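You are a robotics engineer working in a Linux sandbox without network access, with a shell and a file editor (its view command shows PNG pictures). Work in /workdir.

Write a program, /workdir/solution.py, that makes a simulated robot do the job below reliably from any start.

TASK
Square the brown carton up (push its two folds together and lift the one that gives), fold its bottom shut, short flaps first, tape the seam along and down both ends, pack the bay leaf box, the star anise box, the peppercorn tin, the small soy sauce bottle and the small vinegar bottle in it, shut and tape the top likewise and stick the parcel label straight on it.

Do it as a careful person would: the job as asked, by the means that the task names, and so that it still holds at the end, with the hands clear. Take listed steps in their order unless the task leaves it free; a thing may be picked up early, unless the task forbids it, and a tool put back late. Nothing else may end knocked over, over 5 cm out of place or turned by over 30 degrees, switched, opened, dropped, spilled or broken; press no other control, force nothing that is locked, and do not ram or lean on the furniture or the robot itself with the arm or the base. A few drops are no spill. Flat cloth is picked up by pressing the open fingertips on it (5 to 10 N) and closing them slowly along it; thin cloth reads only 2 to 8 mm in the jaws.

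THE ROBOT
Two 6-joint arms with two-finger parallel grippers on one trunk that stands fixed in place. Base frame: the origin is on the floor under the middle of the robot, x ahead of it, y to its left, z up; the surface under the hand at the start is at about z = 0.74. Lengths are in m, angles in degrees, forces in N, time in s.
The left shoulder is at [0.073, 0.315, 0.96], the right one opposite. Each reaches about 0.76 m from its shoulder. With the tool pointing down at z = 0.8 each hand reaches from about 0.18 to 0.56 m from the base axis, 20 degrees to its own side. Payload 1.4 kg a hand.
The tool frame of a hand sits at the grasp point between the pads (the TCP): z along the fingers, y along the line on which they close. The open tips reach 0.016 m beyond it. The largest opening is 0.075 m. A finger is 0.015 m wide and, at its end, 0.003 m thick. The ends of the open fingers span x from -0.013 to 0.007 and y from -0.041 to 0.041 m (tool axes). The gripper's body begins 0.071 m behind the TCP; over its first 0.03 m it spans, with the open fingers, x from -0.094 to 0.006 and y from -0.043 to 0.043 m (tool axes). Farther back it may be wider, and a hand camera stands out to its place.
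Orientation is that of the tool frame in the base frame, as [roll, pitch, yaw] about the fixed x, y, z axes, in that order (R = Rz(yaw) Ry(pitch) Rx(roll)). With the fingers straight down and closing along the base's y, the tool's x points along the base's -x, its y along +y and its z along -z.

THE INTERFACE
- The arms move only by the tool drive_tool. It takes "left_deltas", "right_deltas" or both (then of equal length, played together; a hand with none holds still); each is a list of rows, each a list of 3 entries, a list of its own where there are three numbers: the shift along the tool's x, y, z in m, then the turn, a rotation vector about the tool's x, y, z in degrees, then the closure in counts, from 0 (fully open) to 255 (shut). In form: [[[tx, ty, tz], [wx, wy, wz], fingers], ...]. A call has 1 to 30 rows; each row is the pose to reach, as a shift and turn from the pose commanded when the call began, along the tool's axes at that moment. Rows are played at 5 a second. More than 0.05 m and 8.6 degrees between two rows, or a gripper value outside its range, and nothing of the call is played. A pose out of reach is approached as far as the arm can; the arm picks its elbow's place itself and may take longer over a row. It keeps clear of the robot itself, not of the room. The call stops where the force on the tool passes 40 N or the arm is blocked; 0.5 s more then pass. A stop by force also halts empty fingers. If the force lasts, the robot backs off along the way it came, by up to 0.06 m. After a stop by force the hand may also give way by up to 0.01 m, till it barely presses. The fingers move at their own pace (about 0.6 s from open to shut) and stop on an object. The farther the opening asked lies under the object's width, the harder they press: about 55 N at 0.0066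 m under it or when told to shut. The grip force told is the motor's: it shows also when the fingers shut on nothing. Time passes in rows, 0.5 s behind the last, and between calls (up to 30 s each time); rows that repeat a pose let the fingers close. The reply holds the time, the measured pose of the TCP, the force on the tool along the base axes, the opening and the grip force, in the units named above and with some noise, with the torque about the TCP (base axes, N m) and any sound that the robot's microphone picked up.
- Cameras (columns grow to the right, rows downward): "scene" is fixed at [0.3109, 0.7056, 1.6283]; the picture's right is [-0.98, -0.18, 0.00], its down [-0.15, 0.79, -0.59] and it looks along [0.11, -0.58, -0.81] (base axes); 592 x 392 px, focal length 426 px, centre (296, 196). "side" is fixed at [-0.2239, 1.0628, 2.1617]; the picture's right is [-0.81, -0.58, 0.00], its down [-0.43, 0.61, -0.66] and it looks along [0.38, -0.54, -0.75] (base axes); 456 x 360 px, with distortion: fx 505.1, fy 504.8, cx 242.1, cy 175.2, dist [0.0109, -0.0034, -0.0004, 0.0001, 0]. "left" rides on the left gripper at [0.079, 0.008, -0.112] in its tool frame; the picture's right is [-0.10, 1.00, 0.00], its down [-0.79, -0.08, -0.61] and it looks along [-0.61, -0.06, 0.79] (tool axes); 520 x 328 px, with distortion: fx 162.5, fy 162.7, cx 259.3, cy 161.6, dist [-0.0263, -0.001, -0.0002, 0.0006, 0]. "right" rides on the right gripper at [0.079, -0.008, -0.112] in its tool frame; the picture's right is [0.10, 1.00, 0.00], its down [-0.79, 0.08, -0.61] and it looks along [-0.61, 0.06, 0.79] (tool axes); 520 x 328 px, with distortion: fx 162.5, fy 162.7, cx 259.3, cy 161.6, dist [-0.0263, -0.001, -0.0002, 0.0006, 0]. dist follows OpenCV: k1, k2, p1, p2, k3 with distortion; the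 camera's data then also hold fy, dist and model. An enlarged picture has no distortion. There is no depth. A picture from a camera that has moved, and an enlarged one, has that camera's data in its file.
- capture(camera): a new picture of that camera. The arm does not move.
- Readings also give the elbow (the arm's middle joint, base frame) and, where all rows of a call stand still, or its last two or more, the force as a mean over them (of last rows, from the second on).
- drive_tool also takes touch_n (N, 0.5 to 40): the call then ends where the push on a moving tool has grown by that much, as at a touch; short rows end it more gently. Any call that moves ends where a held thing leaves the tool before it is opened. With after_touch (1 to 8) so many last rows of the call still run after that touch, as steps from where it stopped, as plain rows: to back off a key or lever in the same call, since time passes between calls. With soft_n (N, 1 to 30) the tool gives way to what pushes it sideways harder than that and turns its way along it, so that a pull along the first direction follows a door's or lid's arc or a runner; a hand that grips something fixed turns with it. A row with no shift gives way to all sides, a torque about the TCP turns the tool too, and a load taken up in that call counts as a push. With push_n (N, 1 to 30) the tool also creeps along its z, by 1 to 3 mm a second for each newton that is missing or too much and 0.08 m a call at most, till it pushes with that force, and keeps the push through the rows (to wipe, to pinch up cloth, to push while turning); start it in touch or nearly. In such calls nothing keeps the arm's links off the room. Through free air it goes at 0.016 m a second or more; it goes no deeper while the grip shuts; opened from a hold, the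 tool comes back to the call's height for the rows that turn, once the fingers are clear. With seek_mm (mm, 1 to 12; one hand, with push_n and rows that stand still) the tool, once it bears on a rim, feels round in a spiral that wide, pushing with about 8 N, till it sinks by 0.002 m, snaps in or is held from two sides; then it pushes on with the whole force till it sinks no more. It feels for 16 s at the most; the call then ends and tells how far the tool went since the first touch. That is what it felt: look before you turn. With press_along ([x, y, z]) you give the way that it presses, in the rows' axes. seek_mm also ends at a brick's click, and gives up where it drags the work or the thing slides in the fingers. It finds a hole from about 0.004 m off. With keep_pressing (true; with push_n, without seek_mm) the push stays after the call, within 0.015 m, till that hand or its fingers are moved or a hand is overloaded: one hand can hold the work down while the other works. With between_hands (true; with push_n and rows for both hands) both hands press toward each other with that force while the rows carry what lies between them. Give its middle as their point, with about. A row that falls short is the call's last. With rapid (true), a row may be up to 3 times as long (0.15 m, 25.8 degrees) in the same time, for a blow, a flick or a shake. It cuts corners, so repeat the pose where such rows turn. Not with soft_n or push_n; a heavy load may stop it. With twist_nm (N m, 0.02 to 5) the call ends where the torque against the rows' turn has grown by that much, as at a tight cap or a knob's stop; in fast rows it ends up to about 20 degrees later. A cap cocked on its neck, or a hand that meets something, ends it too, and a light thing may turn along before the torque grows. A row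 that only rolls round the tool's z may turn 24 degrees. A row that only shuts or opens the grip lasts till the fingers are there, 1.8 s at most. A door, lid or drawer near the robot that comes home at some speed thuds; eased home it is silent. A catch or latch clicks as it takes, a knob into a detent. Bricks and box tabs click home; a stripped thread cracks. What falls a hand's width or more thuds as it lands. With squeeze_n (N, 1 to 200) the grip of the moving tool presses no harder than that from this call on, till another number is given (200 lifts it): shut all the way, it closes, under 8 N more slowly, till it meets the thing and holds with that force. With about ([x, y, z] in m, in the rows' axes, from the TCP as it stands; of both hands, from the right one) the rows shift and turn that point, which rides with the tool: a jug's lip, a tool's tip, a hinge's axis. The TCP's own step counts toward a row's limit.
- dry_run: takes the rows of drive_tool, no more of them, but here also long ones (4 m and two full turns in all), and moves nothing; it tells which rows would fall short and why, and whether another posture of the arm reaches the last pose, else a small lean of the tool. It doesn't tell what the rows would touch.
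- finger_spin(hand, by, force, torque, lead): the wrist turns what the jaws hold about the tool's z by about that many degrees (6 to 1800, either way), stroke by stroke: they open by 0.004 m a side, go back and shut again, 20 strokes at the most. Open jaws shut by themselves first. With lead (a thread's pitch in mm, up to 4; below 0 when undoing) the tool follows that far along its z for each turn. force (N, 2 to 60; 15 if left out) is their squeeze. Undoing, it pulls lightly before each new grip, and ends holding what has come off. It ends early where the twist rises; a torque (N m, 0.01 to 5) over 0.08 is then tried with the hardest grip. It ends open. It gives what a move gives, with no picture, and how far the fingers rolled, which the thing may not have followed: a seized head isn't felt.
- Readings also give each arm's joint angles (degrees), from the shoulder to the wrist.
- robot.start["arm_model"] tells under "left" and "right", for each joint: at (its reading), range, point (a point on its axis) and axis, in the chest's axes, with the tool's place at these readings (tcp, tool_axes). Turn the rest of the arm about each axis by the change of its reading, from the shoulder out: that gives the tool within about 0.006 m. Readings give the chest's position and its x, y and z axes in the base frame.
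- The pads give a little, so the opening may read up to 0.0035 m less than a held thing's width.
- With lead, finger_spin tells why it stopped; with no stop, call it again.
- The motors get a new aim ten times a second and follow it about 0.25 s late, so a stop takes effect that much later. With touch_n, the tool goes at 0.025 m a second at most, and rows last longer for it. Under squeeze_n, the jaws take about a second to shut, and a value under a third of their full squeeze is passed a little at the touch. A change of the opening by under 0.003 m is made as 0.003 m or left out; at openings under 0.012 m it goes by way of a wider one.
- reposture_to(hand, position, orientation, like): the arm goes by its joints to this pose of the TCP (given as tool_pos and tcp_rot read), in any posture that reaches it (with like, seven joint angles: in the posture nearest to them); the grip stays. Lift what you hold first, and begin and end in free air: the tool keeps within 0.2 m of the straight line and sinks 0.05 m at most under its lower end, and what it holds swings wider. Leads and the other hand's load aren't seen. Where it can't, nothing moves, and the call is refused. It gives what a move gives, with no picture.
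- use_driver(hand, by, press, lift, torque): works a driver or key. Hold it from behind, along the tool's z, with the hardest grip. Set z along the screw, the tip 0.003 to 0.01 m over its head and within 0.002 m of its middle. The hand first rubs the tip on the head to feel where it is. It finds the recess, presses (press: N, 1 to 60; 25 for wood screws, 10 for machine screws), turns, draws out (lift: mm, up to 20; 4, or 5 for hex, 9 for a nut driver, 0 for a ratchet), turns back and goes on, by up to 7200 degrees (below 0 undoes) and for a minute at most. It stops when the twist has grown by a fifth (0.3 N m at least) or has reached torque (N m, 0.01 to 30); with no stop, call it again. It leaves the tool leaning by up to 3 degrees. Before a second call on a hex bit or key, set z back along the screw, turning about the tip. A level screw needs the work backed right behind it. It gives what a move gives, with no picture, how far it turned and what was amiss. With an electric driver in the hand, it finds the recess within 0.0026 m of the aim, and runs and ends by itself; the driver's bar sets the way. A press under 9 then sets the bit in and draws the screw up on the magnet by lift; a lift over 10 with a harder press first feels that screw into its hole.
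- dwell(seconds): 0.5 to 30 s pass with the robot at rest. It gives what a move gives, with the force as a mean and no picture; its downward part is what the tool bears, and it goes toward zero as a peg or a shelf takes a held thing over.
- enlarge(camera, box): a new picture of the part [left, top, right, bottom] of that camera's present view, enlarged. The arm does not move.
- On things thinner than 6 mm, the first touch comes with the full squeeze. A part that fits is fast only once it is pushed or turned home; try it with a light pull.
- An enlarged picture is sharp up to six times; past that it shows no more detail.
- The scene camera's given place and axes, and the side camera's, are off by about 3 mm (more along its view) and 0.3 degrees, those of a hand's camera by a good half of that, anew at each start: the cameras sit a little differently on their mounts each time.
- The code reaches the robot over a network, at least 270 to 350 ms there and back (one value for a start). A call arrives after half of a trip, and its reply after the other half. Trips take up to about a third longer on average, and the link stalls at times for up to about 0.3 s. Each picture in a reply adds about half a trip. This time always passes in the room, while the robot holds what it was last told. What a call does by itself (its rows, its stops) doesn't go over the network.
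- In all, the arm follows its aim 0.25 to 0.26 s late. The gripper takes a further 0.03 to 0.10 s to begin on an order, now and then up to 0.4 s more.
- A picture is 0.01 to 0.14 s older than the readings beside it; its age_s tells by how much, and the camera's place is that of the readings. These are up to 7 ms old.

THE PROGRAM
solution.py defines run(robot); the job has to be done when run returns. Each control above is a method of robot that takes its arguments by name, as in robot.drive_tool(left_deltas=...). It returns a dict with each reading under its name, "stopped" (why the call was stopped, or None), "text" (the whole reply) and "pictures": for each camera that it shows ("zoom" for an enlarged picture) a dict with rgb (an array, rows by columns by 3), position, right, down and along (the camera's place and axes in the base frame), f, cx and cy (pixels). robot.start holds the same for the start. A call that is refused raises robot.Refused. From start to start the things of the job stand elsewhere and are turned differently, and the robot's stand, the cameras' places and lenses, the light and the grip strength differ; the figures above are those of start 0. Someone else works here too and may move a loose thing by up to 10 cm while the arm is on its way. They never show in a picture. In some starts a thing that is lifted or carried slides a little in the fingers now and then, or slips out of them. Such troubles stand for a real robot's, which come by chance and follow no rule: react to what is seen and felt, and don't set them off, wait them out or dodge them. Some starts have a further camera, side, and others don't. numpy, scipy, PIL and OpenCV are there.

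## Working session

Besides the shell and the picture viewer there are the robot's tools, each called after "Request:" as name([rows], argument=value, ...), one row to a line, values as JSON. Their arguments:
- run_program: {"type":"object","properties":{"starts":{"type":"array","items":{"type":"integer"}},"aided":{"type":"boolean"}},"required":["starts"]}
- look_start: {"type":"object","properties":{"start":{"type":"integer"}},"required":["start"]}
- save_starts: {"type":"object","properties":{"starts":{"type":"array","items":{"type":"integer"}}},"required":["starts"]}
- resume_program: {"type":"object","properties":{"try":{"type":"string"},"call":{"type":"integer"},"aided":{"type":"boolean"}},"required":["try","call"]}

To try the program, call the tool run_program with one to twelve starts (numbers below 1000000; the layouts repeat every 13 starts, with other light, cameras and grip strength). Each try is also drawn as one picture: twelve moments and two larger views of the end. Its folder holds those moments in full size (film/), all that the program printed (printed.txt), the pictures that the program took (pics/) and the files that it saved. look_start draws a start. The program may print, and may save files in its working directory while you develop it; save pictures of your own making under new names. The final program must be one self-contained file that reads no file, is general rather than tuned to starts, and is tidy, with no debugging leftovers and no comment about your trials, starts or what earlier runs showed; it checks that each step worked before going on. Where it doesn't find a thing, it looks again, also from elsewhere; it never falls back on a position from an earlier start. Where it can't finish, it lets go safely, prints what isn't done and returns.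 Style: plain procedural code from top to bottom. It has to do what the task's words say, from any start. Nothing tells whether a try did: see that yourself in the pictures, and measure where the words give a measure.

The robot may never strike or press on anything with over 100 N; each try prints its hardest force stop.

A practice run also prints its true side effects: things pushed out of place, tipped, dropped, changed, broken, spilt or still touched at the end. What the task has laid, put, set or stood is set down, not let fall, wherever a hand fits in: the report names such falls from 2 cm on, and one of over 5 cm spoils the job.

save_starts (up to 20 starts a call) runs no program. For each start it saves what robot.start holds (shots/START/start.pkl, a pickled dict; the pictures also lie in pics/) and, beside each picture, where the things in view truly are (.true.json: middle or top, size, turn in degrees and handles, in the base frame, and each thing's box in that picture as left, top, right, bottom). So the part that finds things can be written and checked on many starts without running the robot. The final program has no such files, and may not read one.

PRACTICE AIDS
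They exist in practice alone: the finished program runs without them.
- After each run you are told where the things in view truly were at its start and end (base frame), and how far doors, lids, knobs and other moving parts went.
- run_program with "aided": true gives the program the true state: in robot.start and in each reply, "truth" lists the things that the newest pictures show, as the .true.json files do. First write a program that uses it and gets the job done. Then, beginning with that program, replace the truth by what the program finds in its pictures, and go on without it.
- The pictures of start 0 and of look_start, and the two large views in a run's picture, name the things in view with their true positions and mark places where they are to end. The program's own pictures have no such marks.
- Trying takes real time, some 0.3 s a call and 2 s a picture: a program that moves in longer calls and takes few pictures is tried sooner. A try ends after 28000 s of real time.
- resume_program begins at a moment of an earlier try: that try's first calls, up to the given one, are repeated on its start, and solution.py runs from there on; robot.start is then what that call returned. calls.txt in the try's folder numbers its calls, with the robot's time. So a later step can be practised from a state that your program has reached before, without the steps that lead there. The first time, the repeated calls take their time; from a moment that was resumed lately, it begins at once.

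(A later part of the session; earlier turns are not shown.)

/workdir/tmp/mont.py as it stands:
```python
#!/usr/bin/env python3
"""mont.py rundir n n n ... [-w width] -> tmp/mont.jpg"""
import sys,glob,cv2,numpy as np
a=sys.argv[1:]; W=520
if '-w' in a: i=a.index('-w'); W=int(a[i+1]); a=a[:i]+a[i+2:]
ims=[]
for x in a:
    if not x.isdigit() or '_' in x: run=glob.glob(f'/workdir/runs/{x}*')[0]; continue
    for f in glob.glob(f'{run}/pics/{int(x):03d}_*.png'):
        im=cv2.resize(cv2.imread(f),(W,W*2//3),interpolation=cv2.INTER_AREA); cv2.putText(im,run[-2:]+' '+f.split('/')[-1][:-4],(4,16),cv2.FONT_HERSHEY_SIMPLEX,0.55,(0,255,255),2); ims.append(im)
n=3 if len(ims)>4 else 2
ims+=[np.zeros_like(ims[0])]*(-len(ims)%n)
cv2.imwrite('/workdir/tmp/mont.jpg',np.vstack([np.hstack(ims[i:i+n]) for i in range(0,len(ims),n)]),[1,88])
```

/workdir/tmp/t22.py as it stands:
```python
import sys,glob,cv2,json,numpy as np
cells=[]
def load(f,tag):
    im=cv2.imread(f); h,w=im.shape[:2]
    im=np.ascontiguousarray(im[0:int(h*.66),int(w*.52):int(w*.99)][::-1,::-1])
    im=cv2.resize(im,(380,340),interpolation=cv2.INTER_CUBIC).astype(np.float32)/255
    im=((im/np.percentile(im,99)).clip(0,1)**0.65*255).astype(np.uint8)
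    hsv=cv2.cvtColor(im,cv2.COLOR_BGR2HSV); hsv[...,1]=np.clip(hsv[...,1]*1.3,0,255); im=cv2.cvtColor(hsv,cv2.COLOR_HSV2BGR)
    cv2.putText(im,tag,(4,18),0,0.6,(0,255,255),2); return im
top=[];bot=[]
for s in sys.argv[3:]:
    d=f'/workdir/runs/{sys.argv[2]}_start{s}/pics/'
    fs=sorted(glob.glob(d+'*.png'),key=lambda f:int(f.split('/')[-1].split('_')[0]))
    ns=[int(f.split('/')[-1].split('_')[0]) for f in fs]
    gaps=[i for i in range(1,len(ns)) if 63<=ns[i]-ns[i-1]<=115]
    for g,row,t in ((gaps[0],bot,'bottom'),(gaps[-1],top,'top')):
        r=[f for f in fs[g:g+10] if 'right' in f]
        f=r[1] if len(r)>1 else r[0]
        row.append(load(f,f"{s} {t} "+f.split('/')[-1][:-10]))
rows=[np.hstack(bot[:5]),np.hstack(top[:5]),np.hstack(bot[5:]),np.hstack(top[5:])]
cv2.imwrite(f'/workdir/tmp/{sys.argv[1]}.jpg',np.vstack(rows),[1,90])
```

View /workdir/tmp/montA.jpg

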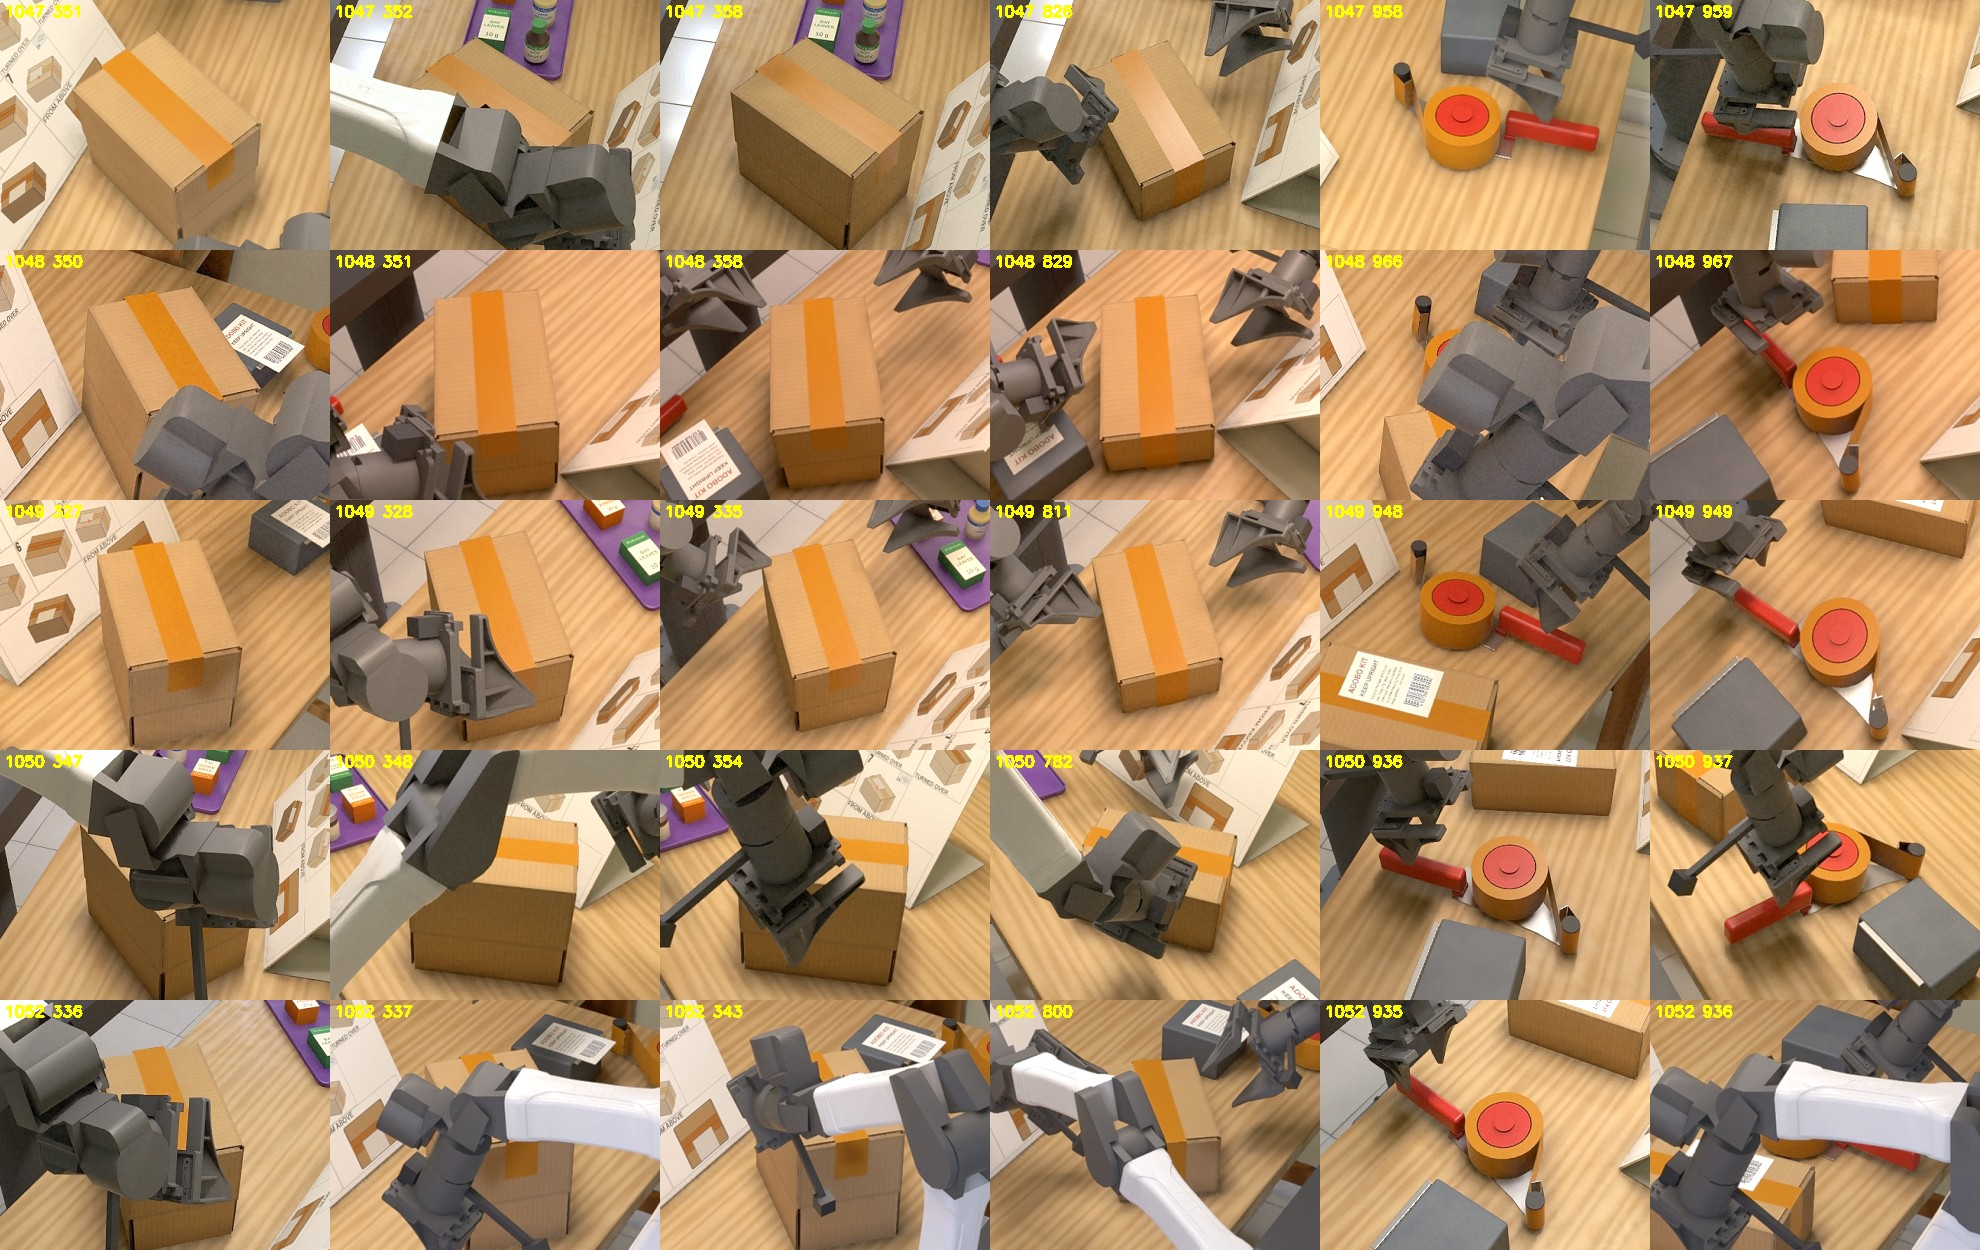

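View /workdir/tmp/montB.jpg

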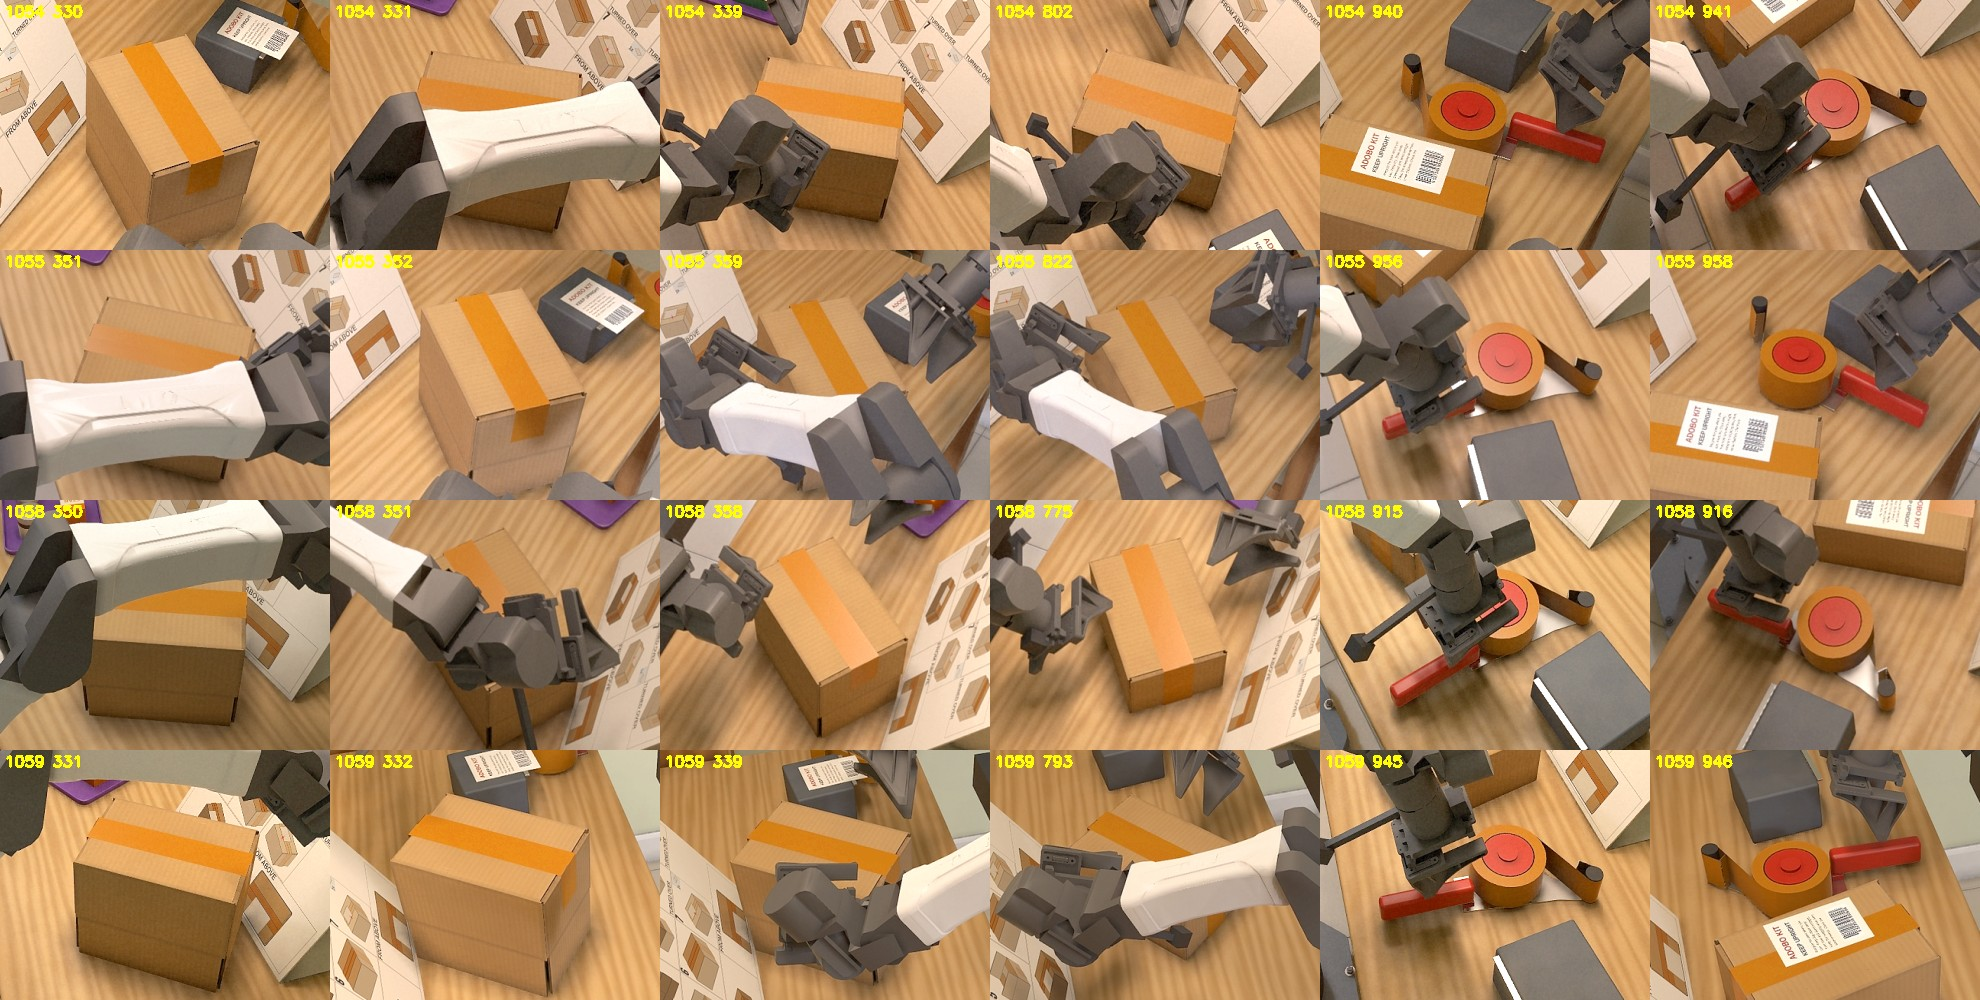

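```bash
cd /workdir; python3 tmp/t22.py montC 125 1047 1048 1049 1050 1052 1054 1055 1058 1059 1059; python3 tmp/t23.py montF 125 1047 1048 1049 1050 1052 1054 1055 1058 1059; python3 tmp/mont.py 125_start1051 435 448 449 450 455 457 473 -w 620; ls runs/125_start1051 runs/125_start1051/film; cat runs/125_start1051/printed.txt; sed -n '425,480p' runs/125_start1051/calls.txt | cut -c1-170
```

```text
runs/125_start1051:
calls.txt
film
film.png
pics
printed.txt
solution.py

runs/125_start1051/film:
00_0s.png
01_33s.png
02_60s.png
03_149s.png
04_186s.png
05_231s.png
06_360s.png
07_449s.png
08_558s.png
09_779s.png
10_964s.png
11_1151s.png
Could not pack the goods: the peppercorn tin is not to be seen.
Could not pack the goods: the peppercorn tin is not to be seen.
Could not pack the goods: the peppercorn tin is not to be seen.
Could not pack the goods: the peppercorn tin is not to be seen.
Could not pack the goods: the peppercorn tin is not to be seen.
Could not pack the goods: the peppercorn tin is not to be seen.
Not done: pack the goods; fold its top flaps; tape its top; move it off the tape gun's place; lay the label on it; press the label on; put the tape gun back.
425 1007.8 s enlarge
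426 1008.4 s enlarge
427 1009.0 s capture
428 1014.7 s drive_tool
429 1015.1 s capture
430 1019.6 s dwell
431 1020.7 s drive_tool
432 1022.1 s drive_tool
433 1024.6 s drive_tool
434 1030.3 s drive_tool
435 1031.5 s drive_tool
436 1033.0 s drive_tool
437 1033.4 s enlarge
438 1034.0 s enlarge
439 1034.6 s capture
440 1035.2 s capture
441 1037.5 s enlarge
442 1038.1 s enlarge
443 1038.7 s capture
444 1044.4 s drive_tool
445 1044.8 s capture
446 1049.3 s dwell
447 1050.3 s drive_tool
448 1051.7 s drive_tool
449 1054.2 s drive_tool
450 1059.7 s drive_tool
451 1060.8 s drive_tool
452 1062.3 s drive_tool
453 1062.7 s enlarge
454 1063.2 s enlarge
455 1063.8 s capture
456 1064.3 s capture
457 1066.7 s enlarge
458 1067.3 s enlarge
459 1067.9 s capture
460 1073.6 s drive_tool
461 1074.1 s capture
462 1078.6 s dwell
463 1079.8 s drive_tool
464 1081.1 s drive_tool
465 1083.6 s drive_tool
466 1089.3 s drive_tool
467 1090.6 s drive_tool
468 1091.9 s drive_tool
469 1092.2 s enlarge
470 1092.8 s enlarge
471 1093.4 s capture
472 1094.0 s capture
473 1096.4 s enlarge
474 1096.9 s enlarge
475 1097.5 s capture
476 1103.3 s drive_tool
477 1103.8 s capture
478 1108.3 s dwell
479 1109.5 s drive_tool
480 1110.7 s drive_tool
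```

View /workdir/tmp/montC.jpg

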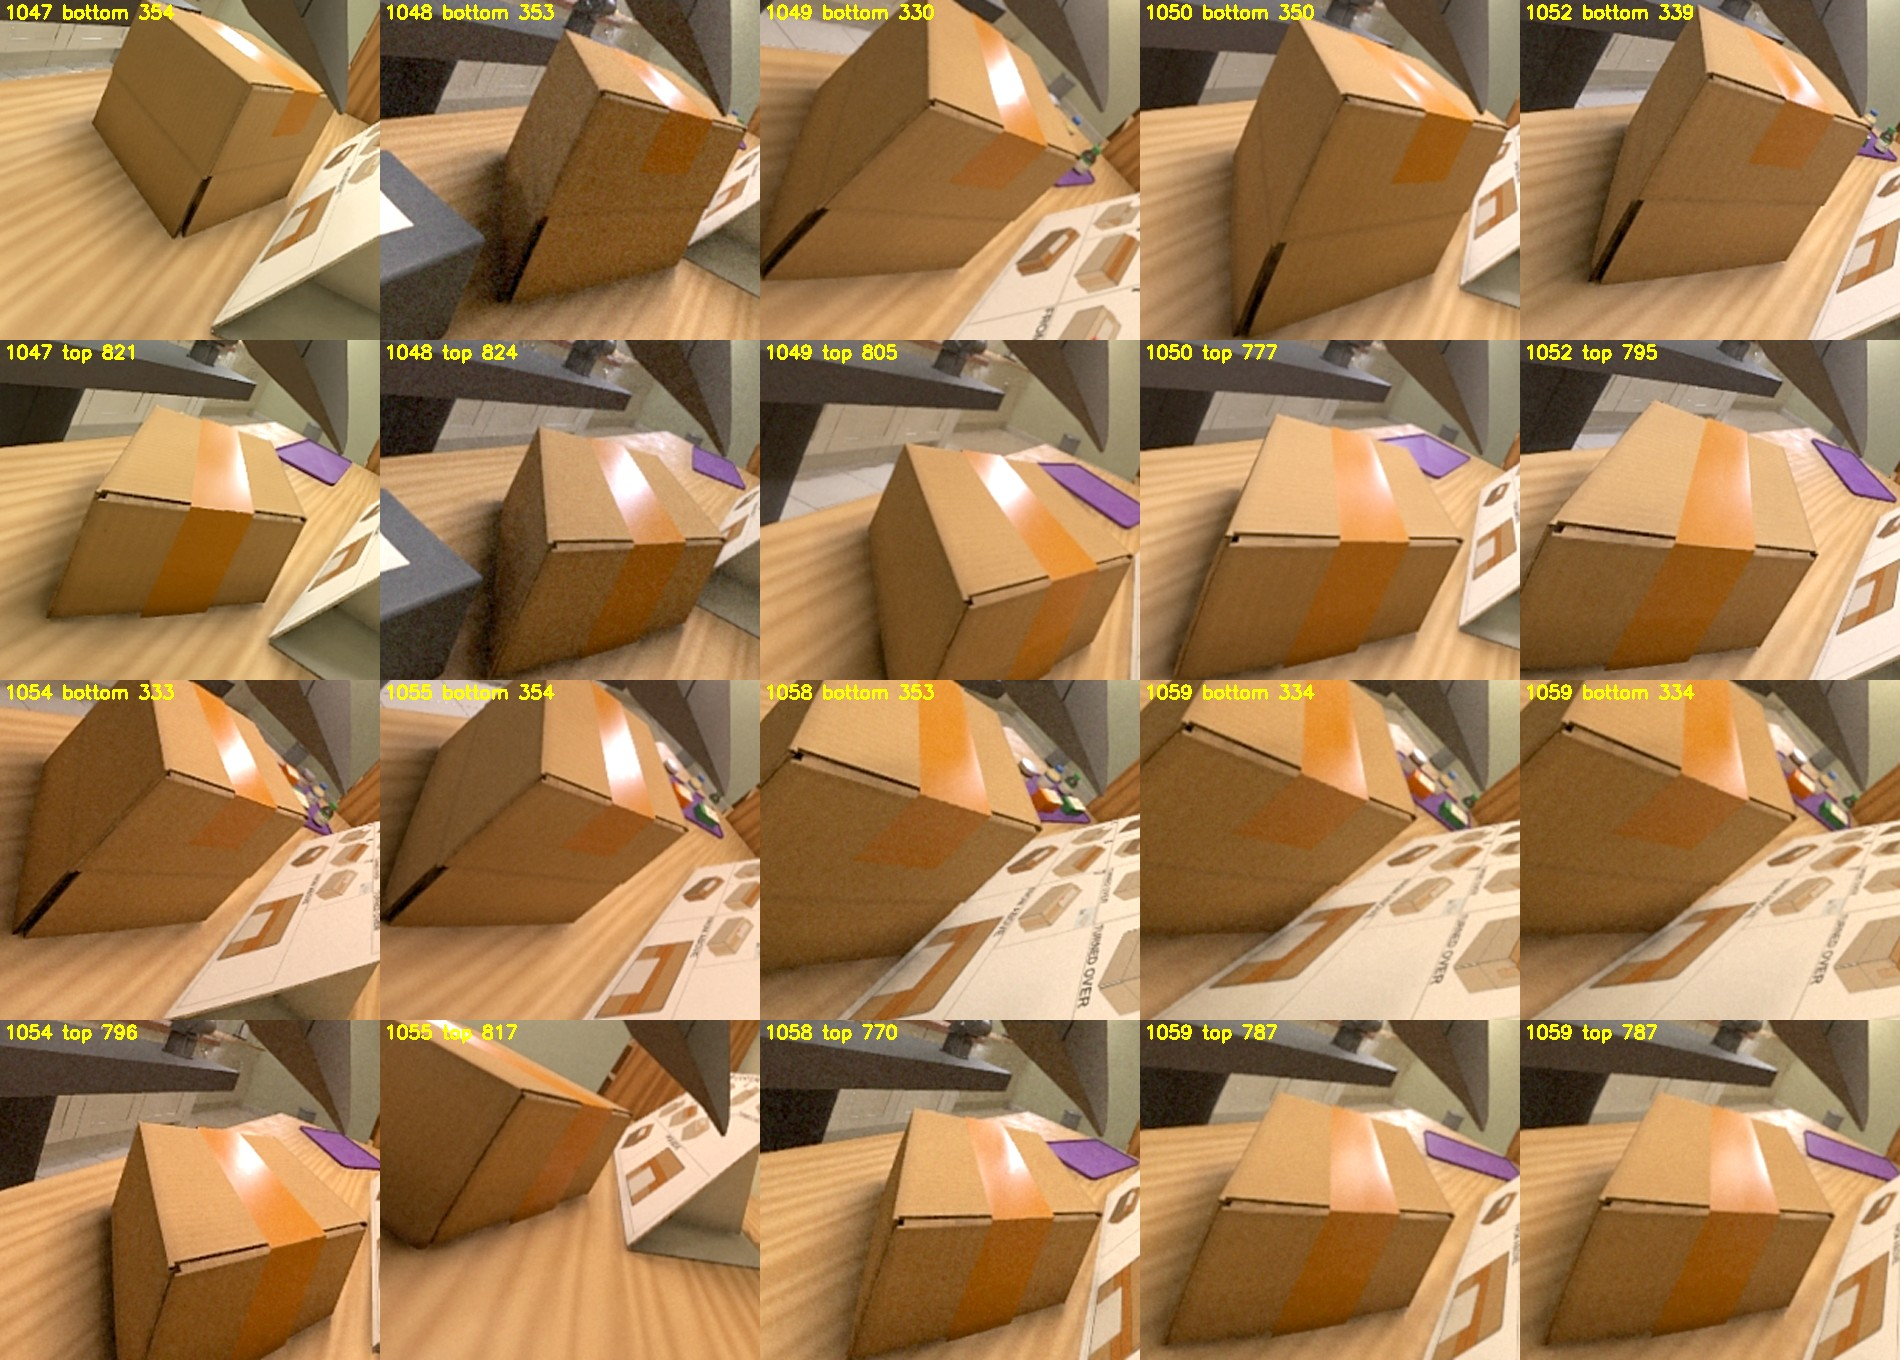

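View /workdir/tmp/montF.jpg

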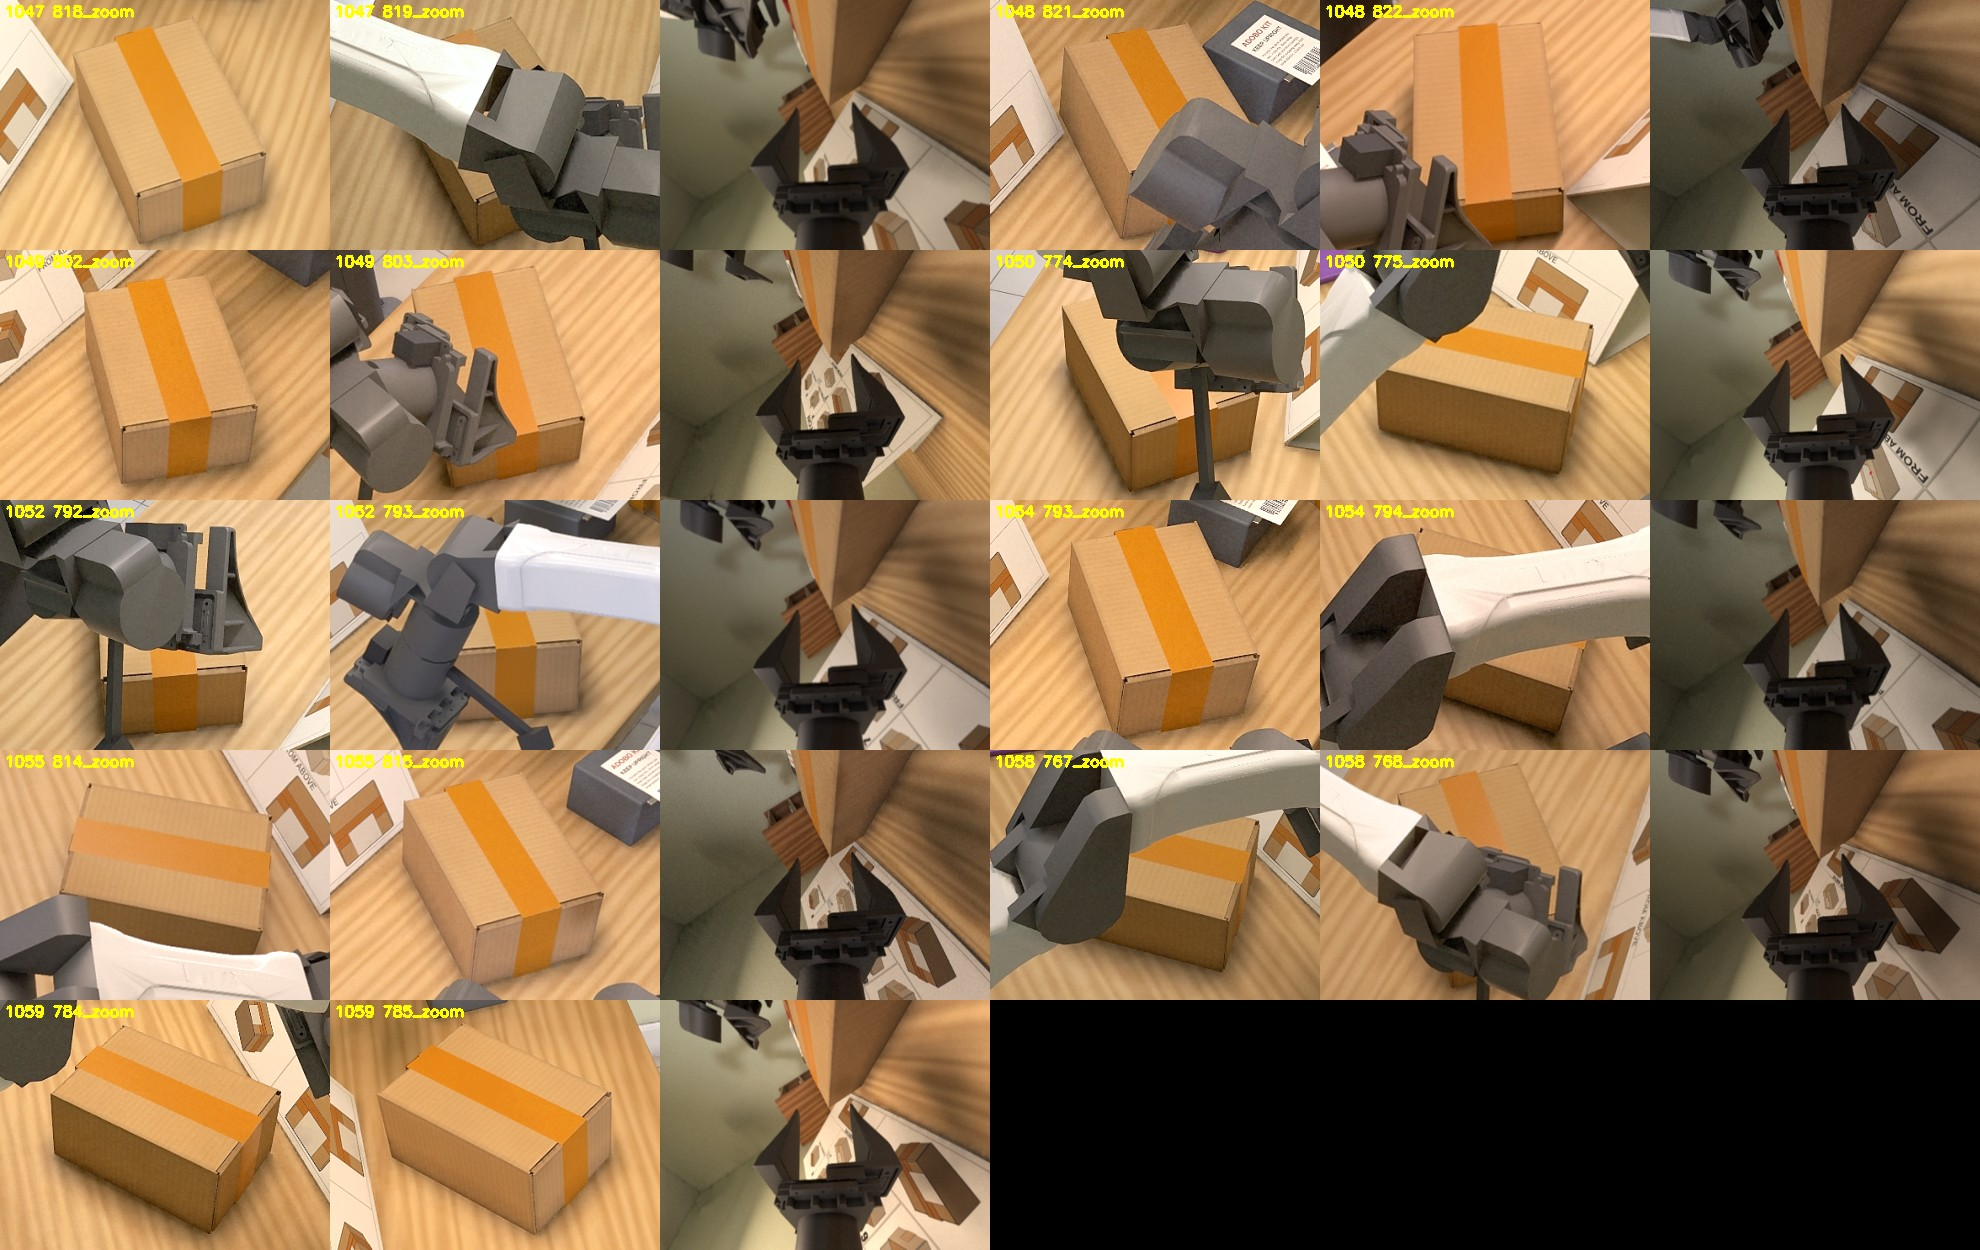

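View /workdir/tmp/mont.jpg

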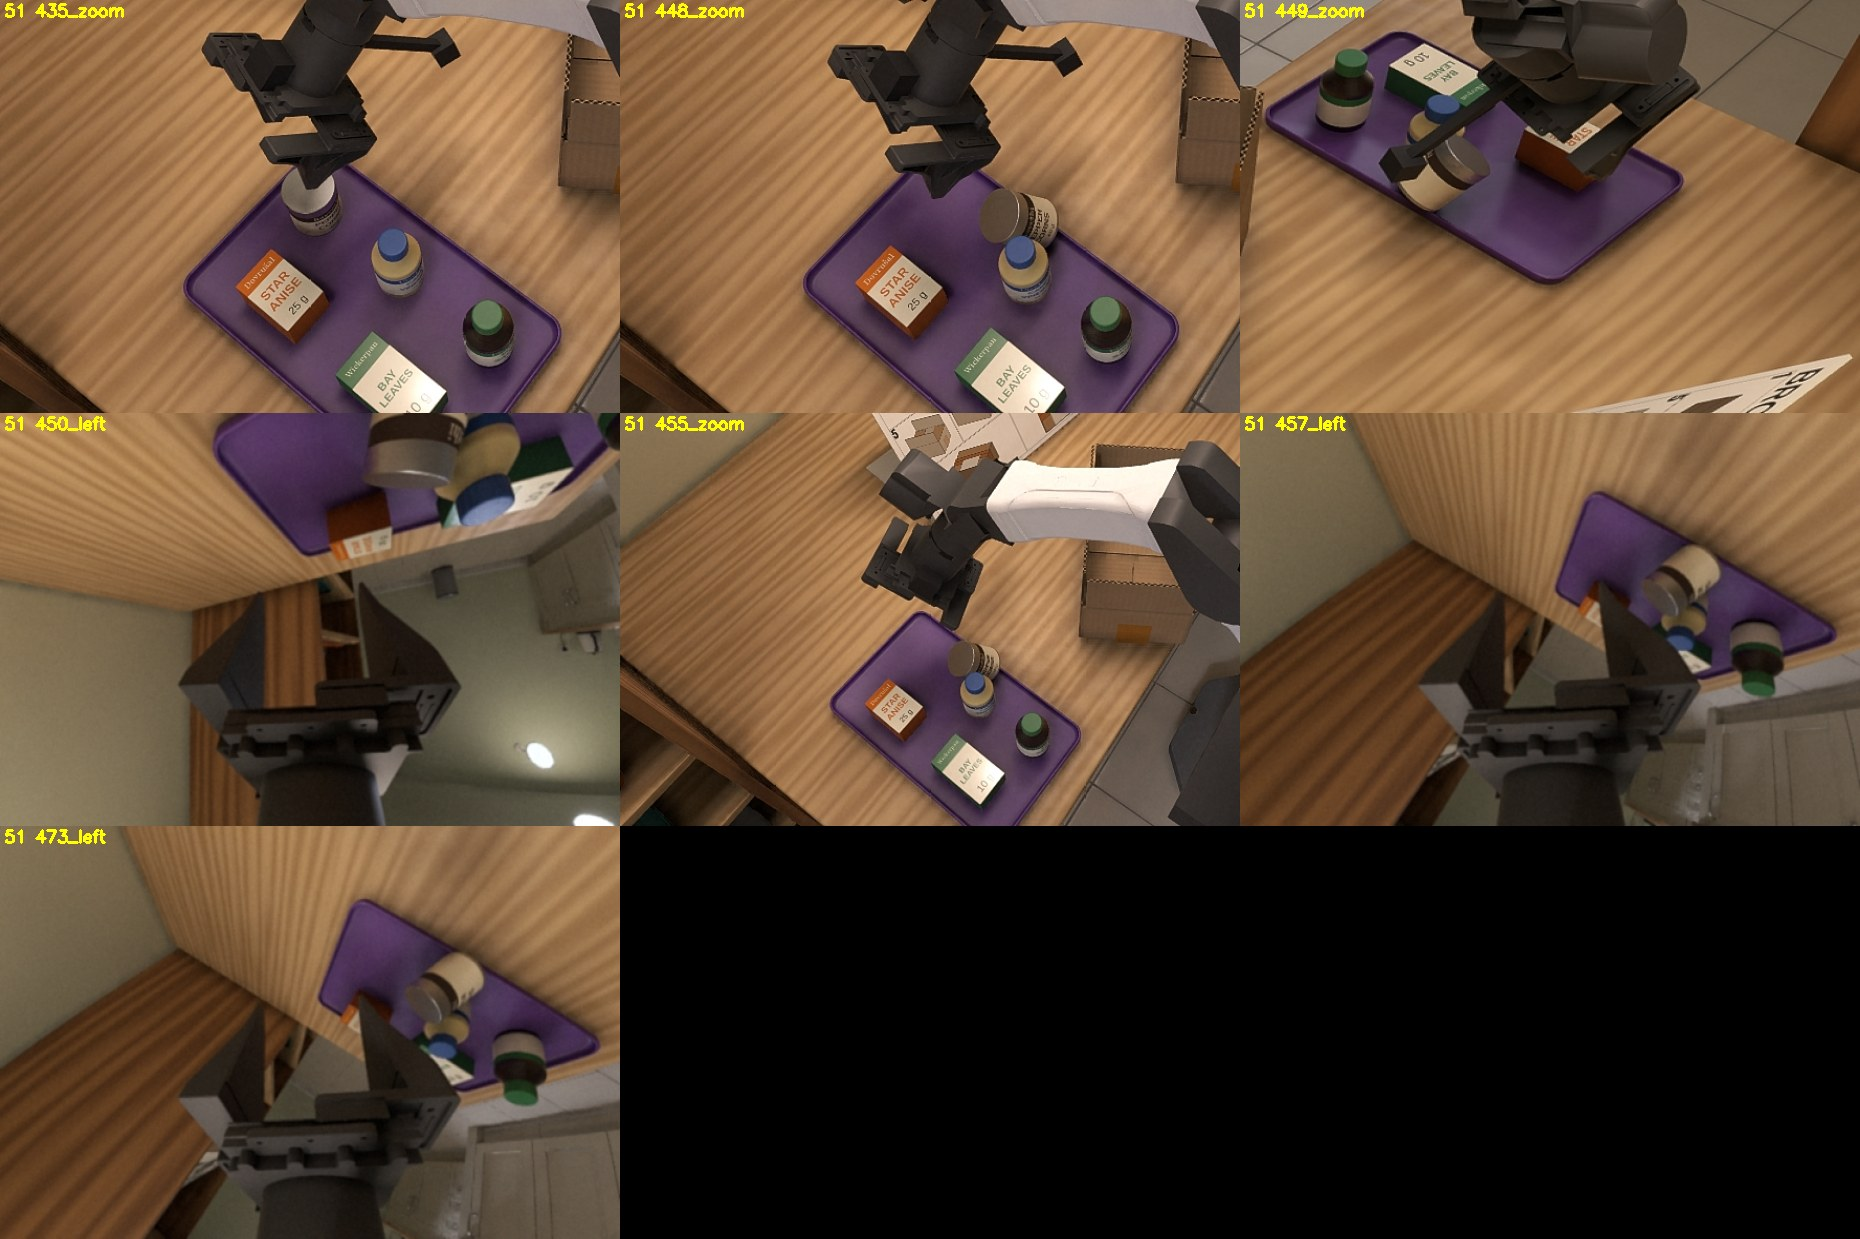

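```bash
cd /workdir; ls runs/125_start1051/pics | grep png | sed -n '1,2000p' | awk -F_ '$1>=425 && $1<=452' | tr '\n' ' '; echo; sed -n '395,426p' runs/125_start1051/calls.txt | cut -c1-120 | tr '\n' ';'; echo; cat tmp/mont.py; python3 - <<'E'
import glob,cv2,numpy as np
cells=[]
for s in (1047,1048,1049,1050,1052,1054,1055,1058,1059):
    f=sorted(glob.glob(f'/workdir/runs/125_start{s}/film/*.png'))[-1]
    im=cv2.imread(f); print(s,f.split('/')[-1],im.shape)
    im=cv2.resize(im,(660,int(660*im.shape[0]/im.shape[1])),interpolation=cv2.INTER_AREA)
    im=cv2.resize(im,(660,460))
    cv2.putText(im,str(s),(4,22),0,0.8,(0,255,255),2); cells.append(im)
cv2.imwrite('/workdir/tmp/montE.jpg',np.vstack([np.hstack(cells[i:i+3]) for i in (0,3,6)]),[1,92])
E
```

```text
435_zoom.png 436_zoom.png 437_left.png 448_zoom.png 449_zoom.png 450_left.png 451_zoom.png 452_zoom.png 
395 961.5 s drive_tool;396 962.5 s drive_tool;397 964.3 s drive_tool;398 965.3 s drive_tool;399 966.4 s drive_tool;400 967.5 s drive_tool;401 973.3 s drive_tool;402 975.0 s drive_tool;403 977.1 s drive_tool;404 977.4 s enlarge;405 978.0 s enlarge;406 978.6 s capture;407 979.8 s enlarge;408 980.4 s enlarge;409 981.1 s capture;410 985.4 s drive_tool;411 985.8 s enlarge;412 986.5 s enlarge;413 987.1 s capture;414 990.1 s dwell;415 991.2 s drive_tool;416 992.5 s drive_tool;417 995.1 s drive_tool;418 1000.6 s drive_tool;419 1001.7 s drive_tool;420 1003.2 s drive_tool;421 1003.7 s enlarge;422 1004.3 s enlarge;423 1004.9 s capture;424 1005.5 s capture;425 1007.8 s enlarge;426 1008.4 s enlarge;
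#!/usr/bin/env python3
"""mont.py rundir n n n ... [-w width] -> tmp/mont.jpg"""
import sys,glob,cv2,numpy as np
a=sys.argv[1:]; W=520
if '-w' in a: i=a.index('-w'); W=int(a[i+1]); a=a[:i]+a[i+2:]
ims=[]
for x in a:
    if not x.isdigit() or '_' in x: run=glob.glob(f'/workdir/runs/{x}*')[0]; continue
    for f in glob.glob(f'{run}/pics/{int(x):03d}_*.png'):
        im=cv2.resize(cv2.imread(f),(W,W*2//3),interpolation=cv2.INTER_AREA); cv2.putText(im,run[-2:]+' '+f.split('/')[-1][:-4],(4,16),cv2.FONT_HERSHEY_SIMPLEX,0.55,(0,255,255),2); ims.append(im)
n=3 if len(ims)>4 else 2
ims+=[np.zeros_like(ims[0])]*(-len(ims)%n)
cv2.imwrite('/workdir/tmp/mont.jpg',np.vstack([np.hstack(ims[i:i+n]) for i in range(0,len(ims),n)]),[1,88])
1047 11_1904s.png (400, 640, 3)
1048 11_1902s.png (400, 640, 3)
1049 11_1865s.png (400, 640, 3)
1050 11_1800s.png (400, 640, 3)
1052 11_1780s.png (400, 640, 3)
1054 11_1861s.png (400, 640, 3)
1055 11_1852s.png (400, 640, 3)
1058 11_1813s.png (400, 640, 3)
1059 11_1802s.png (400, 640, 3)
```

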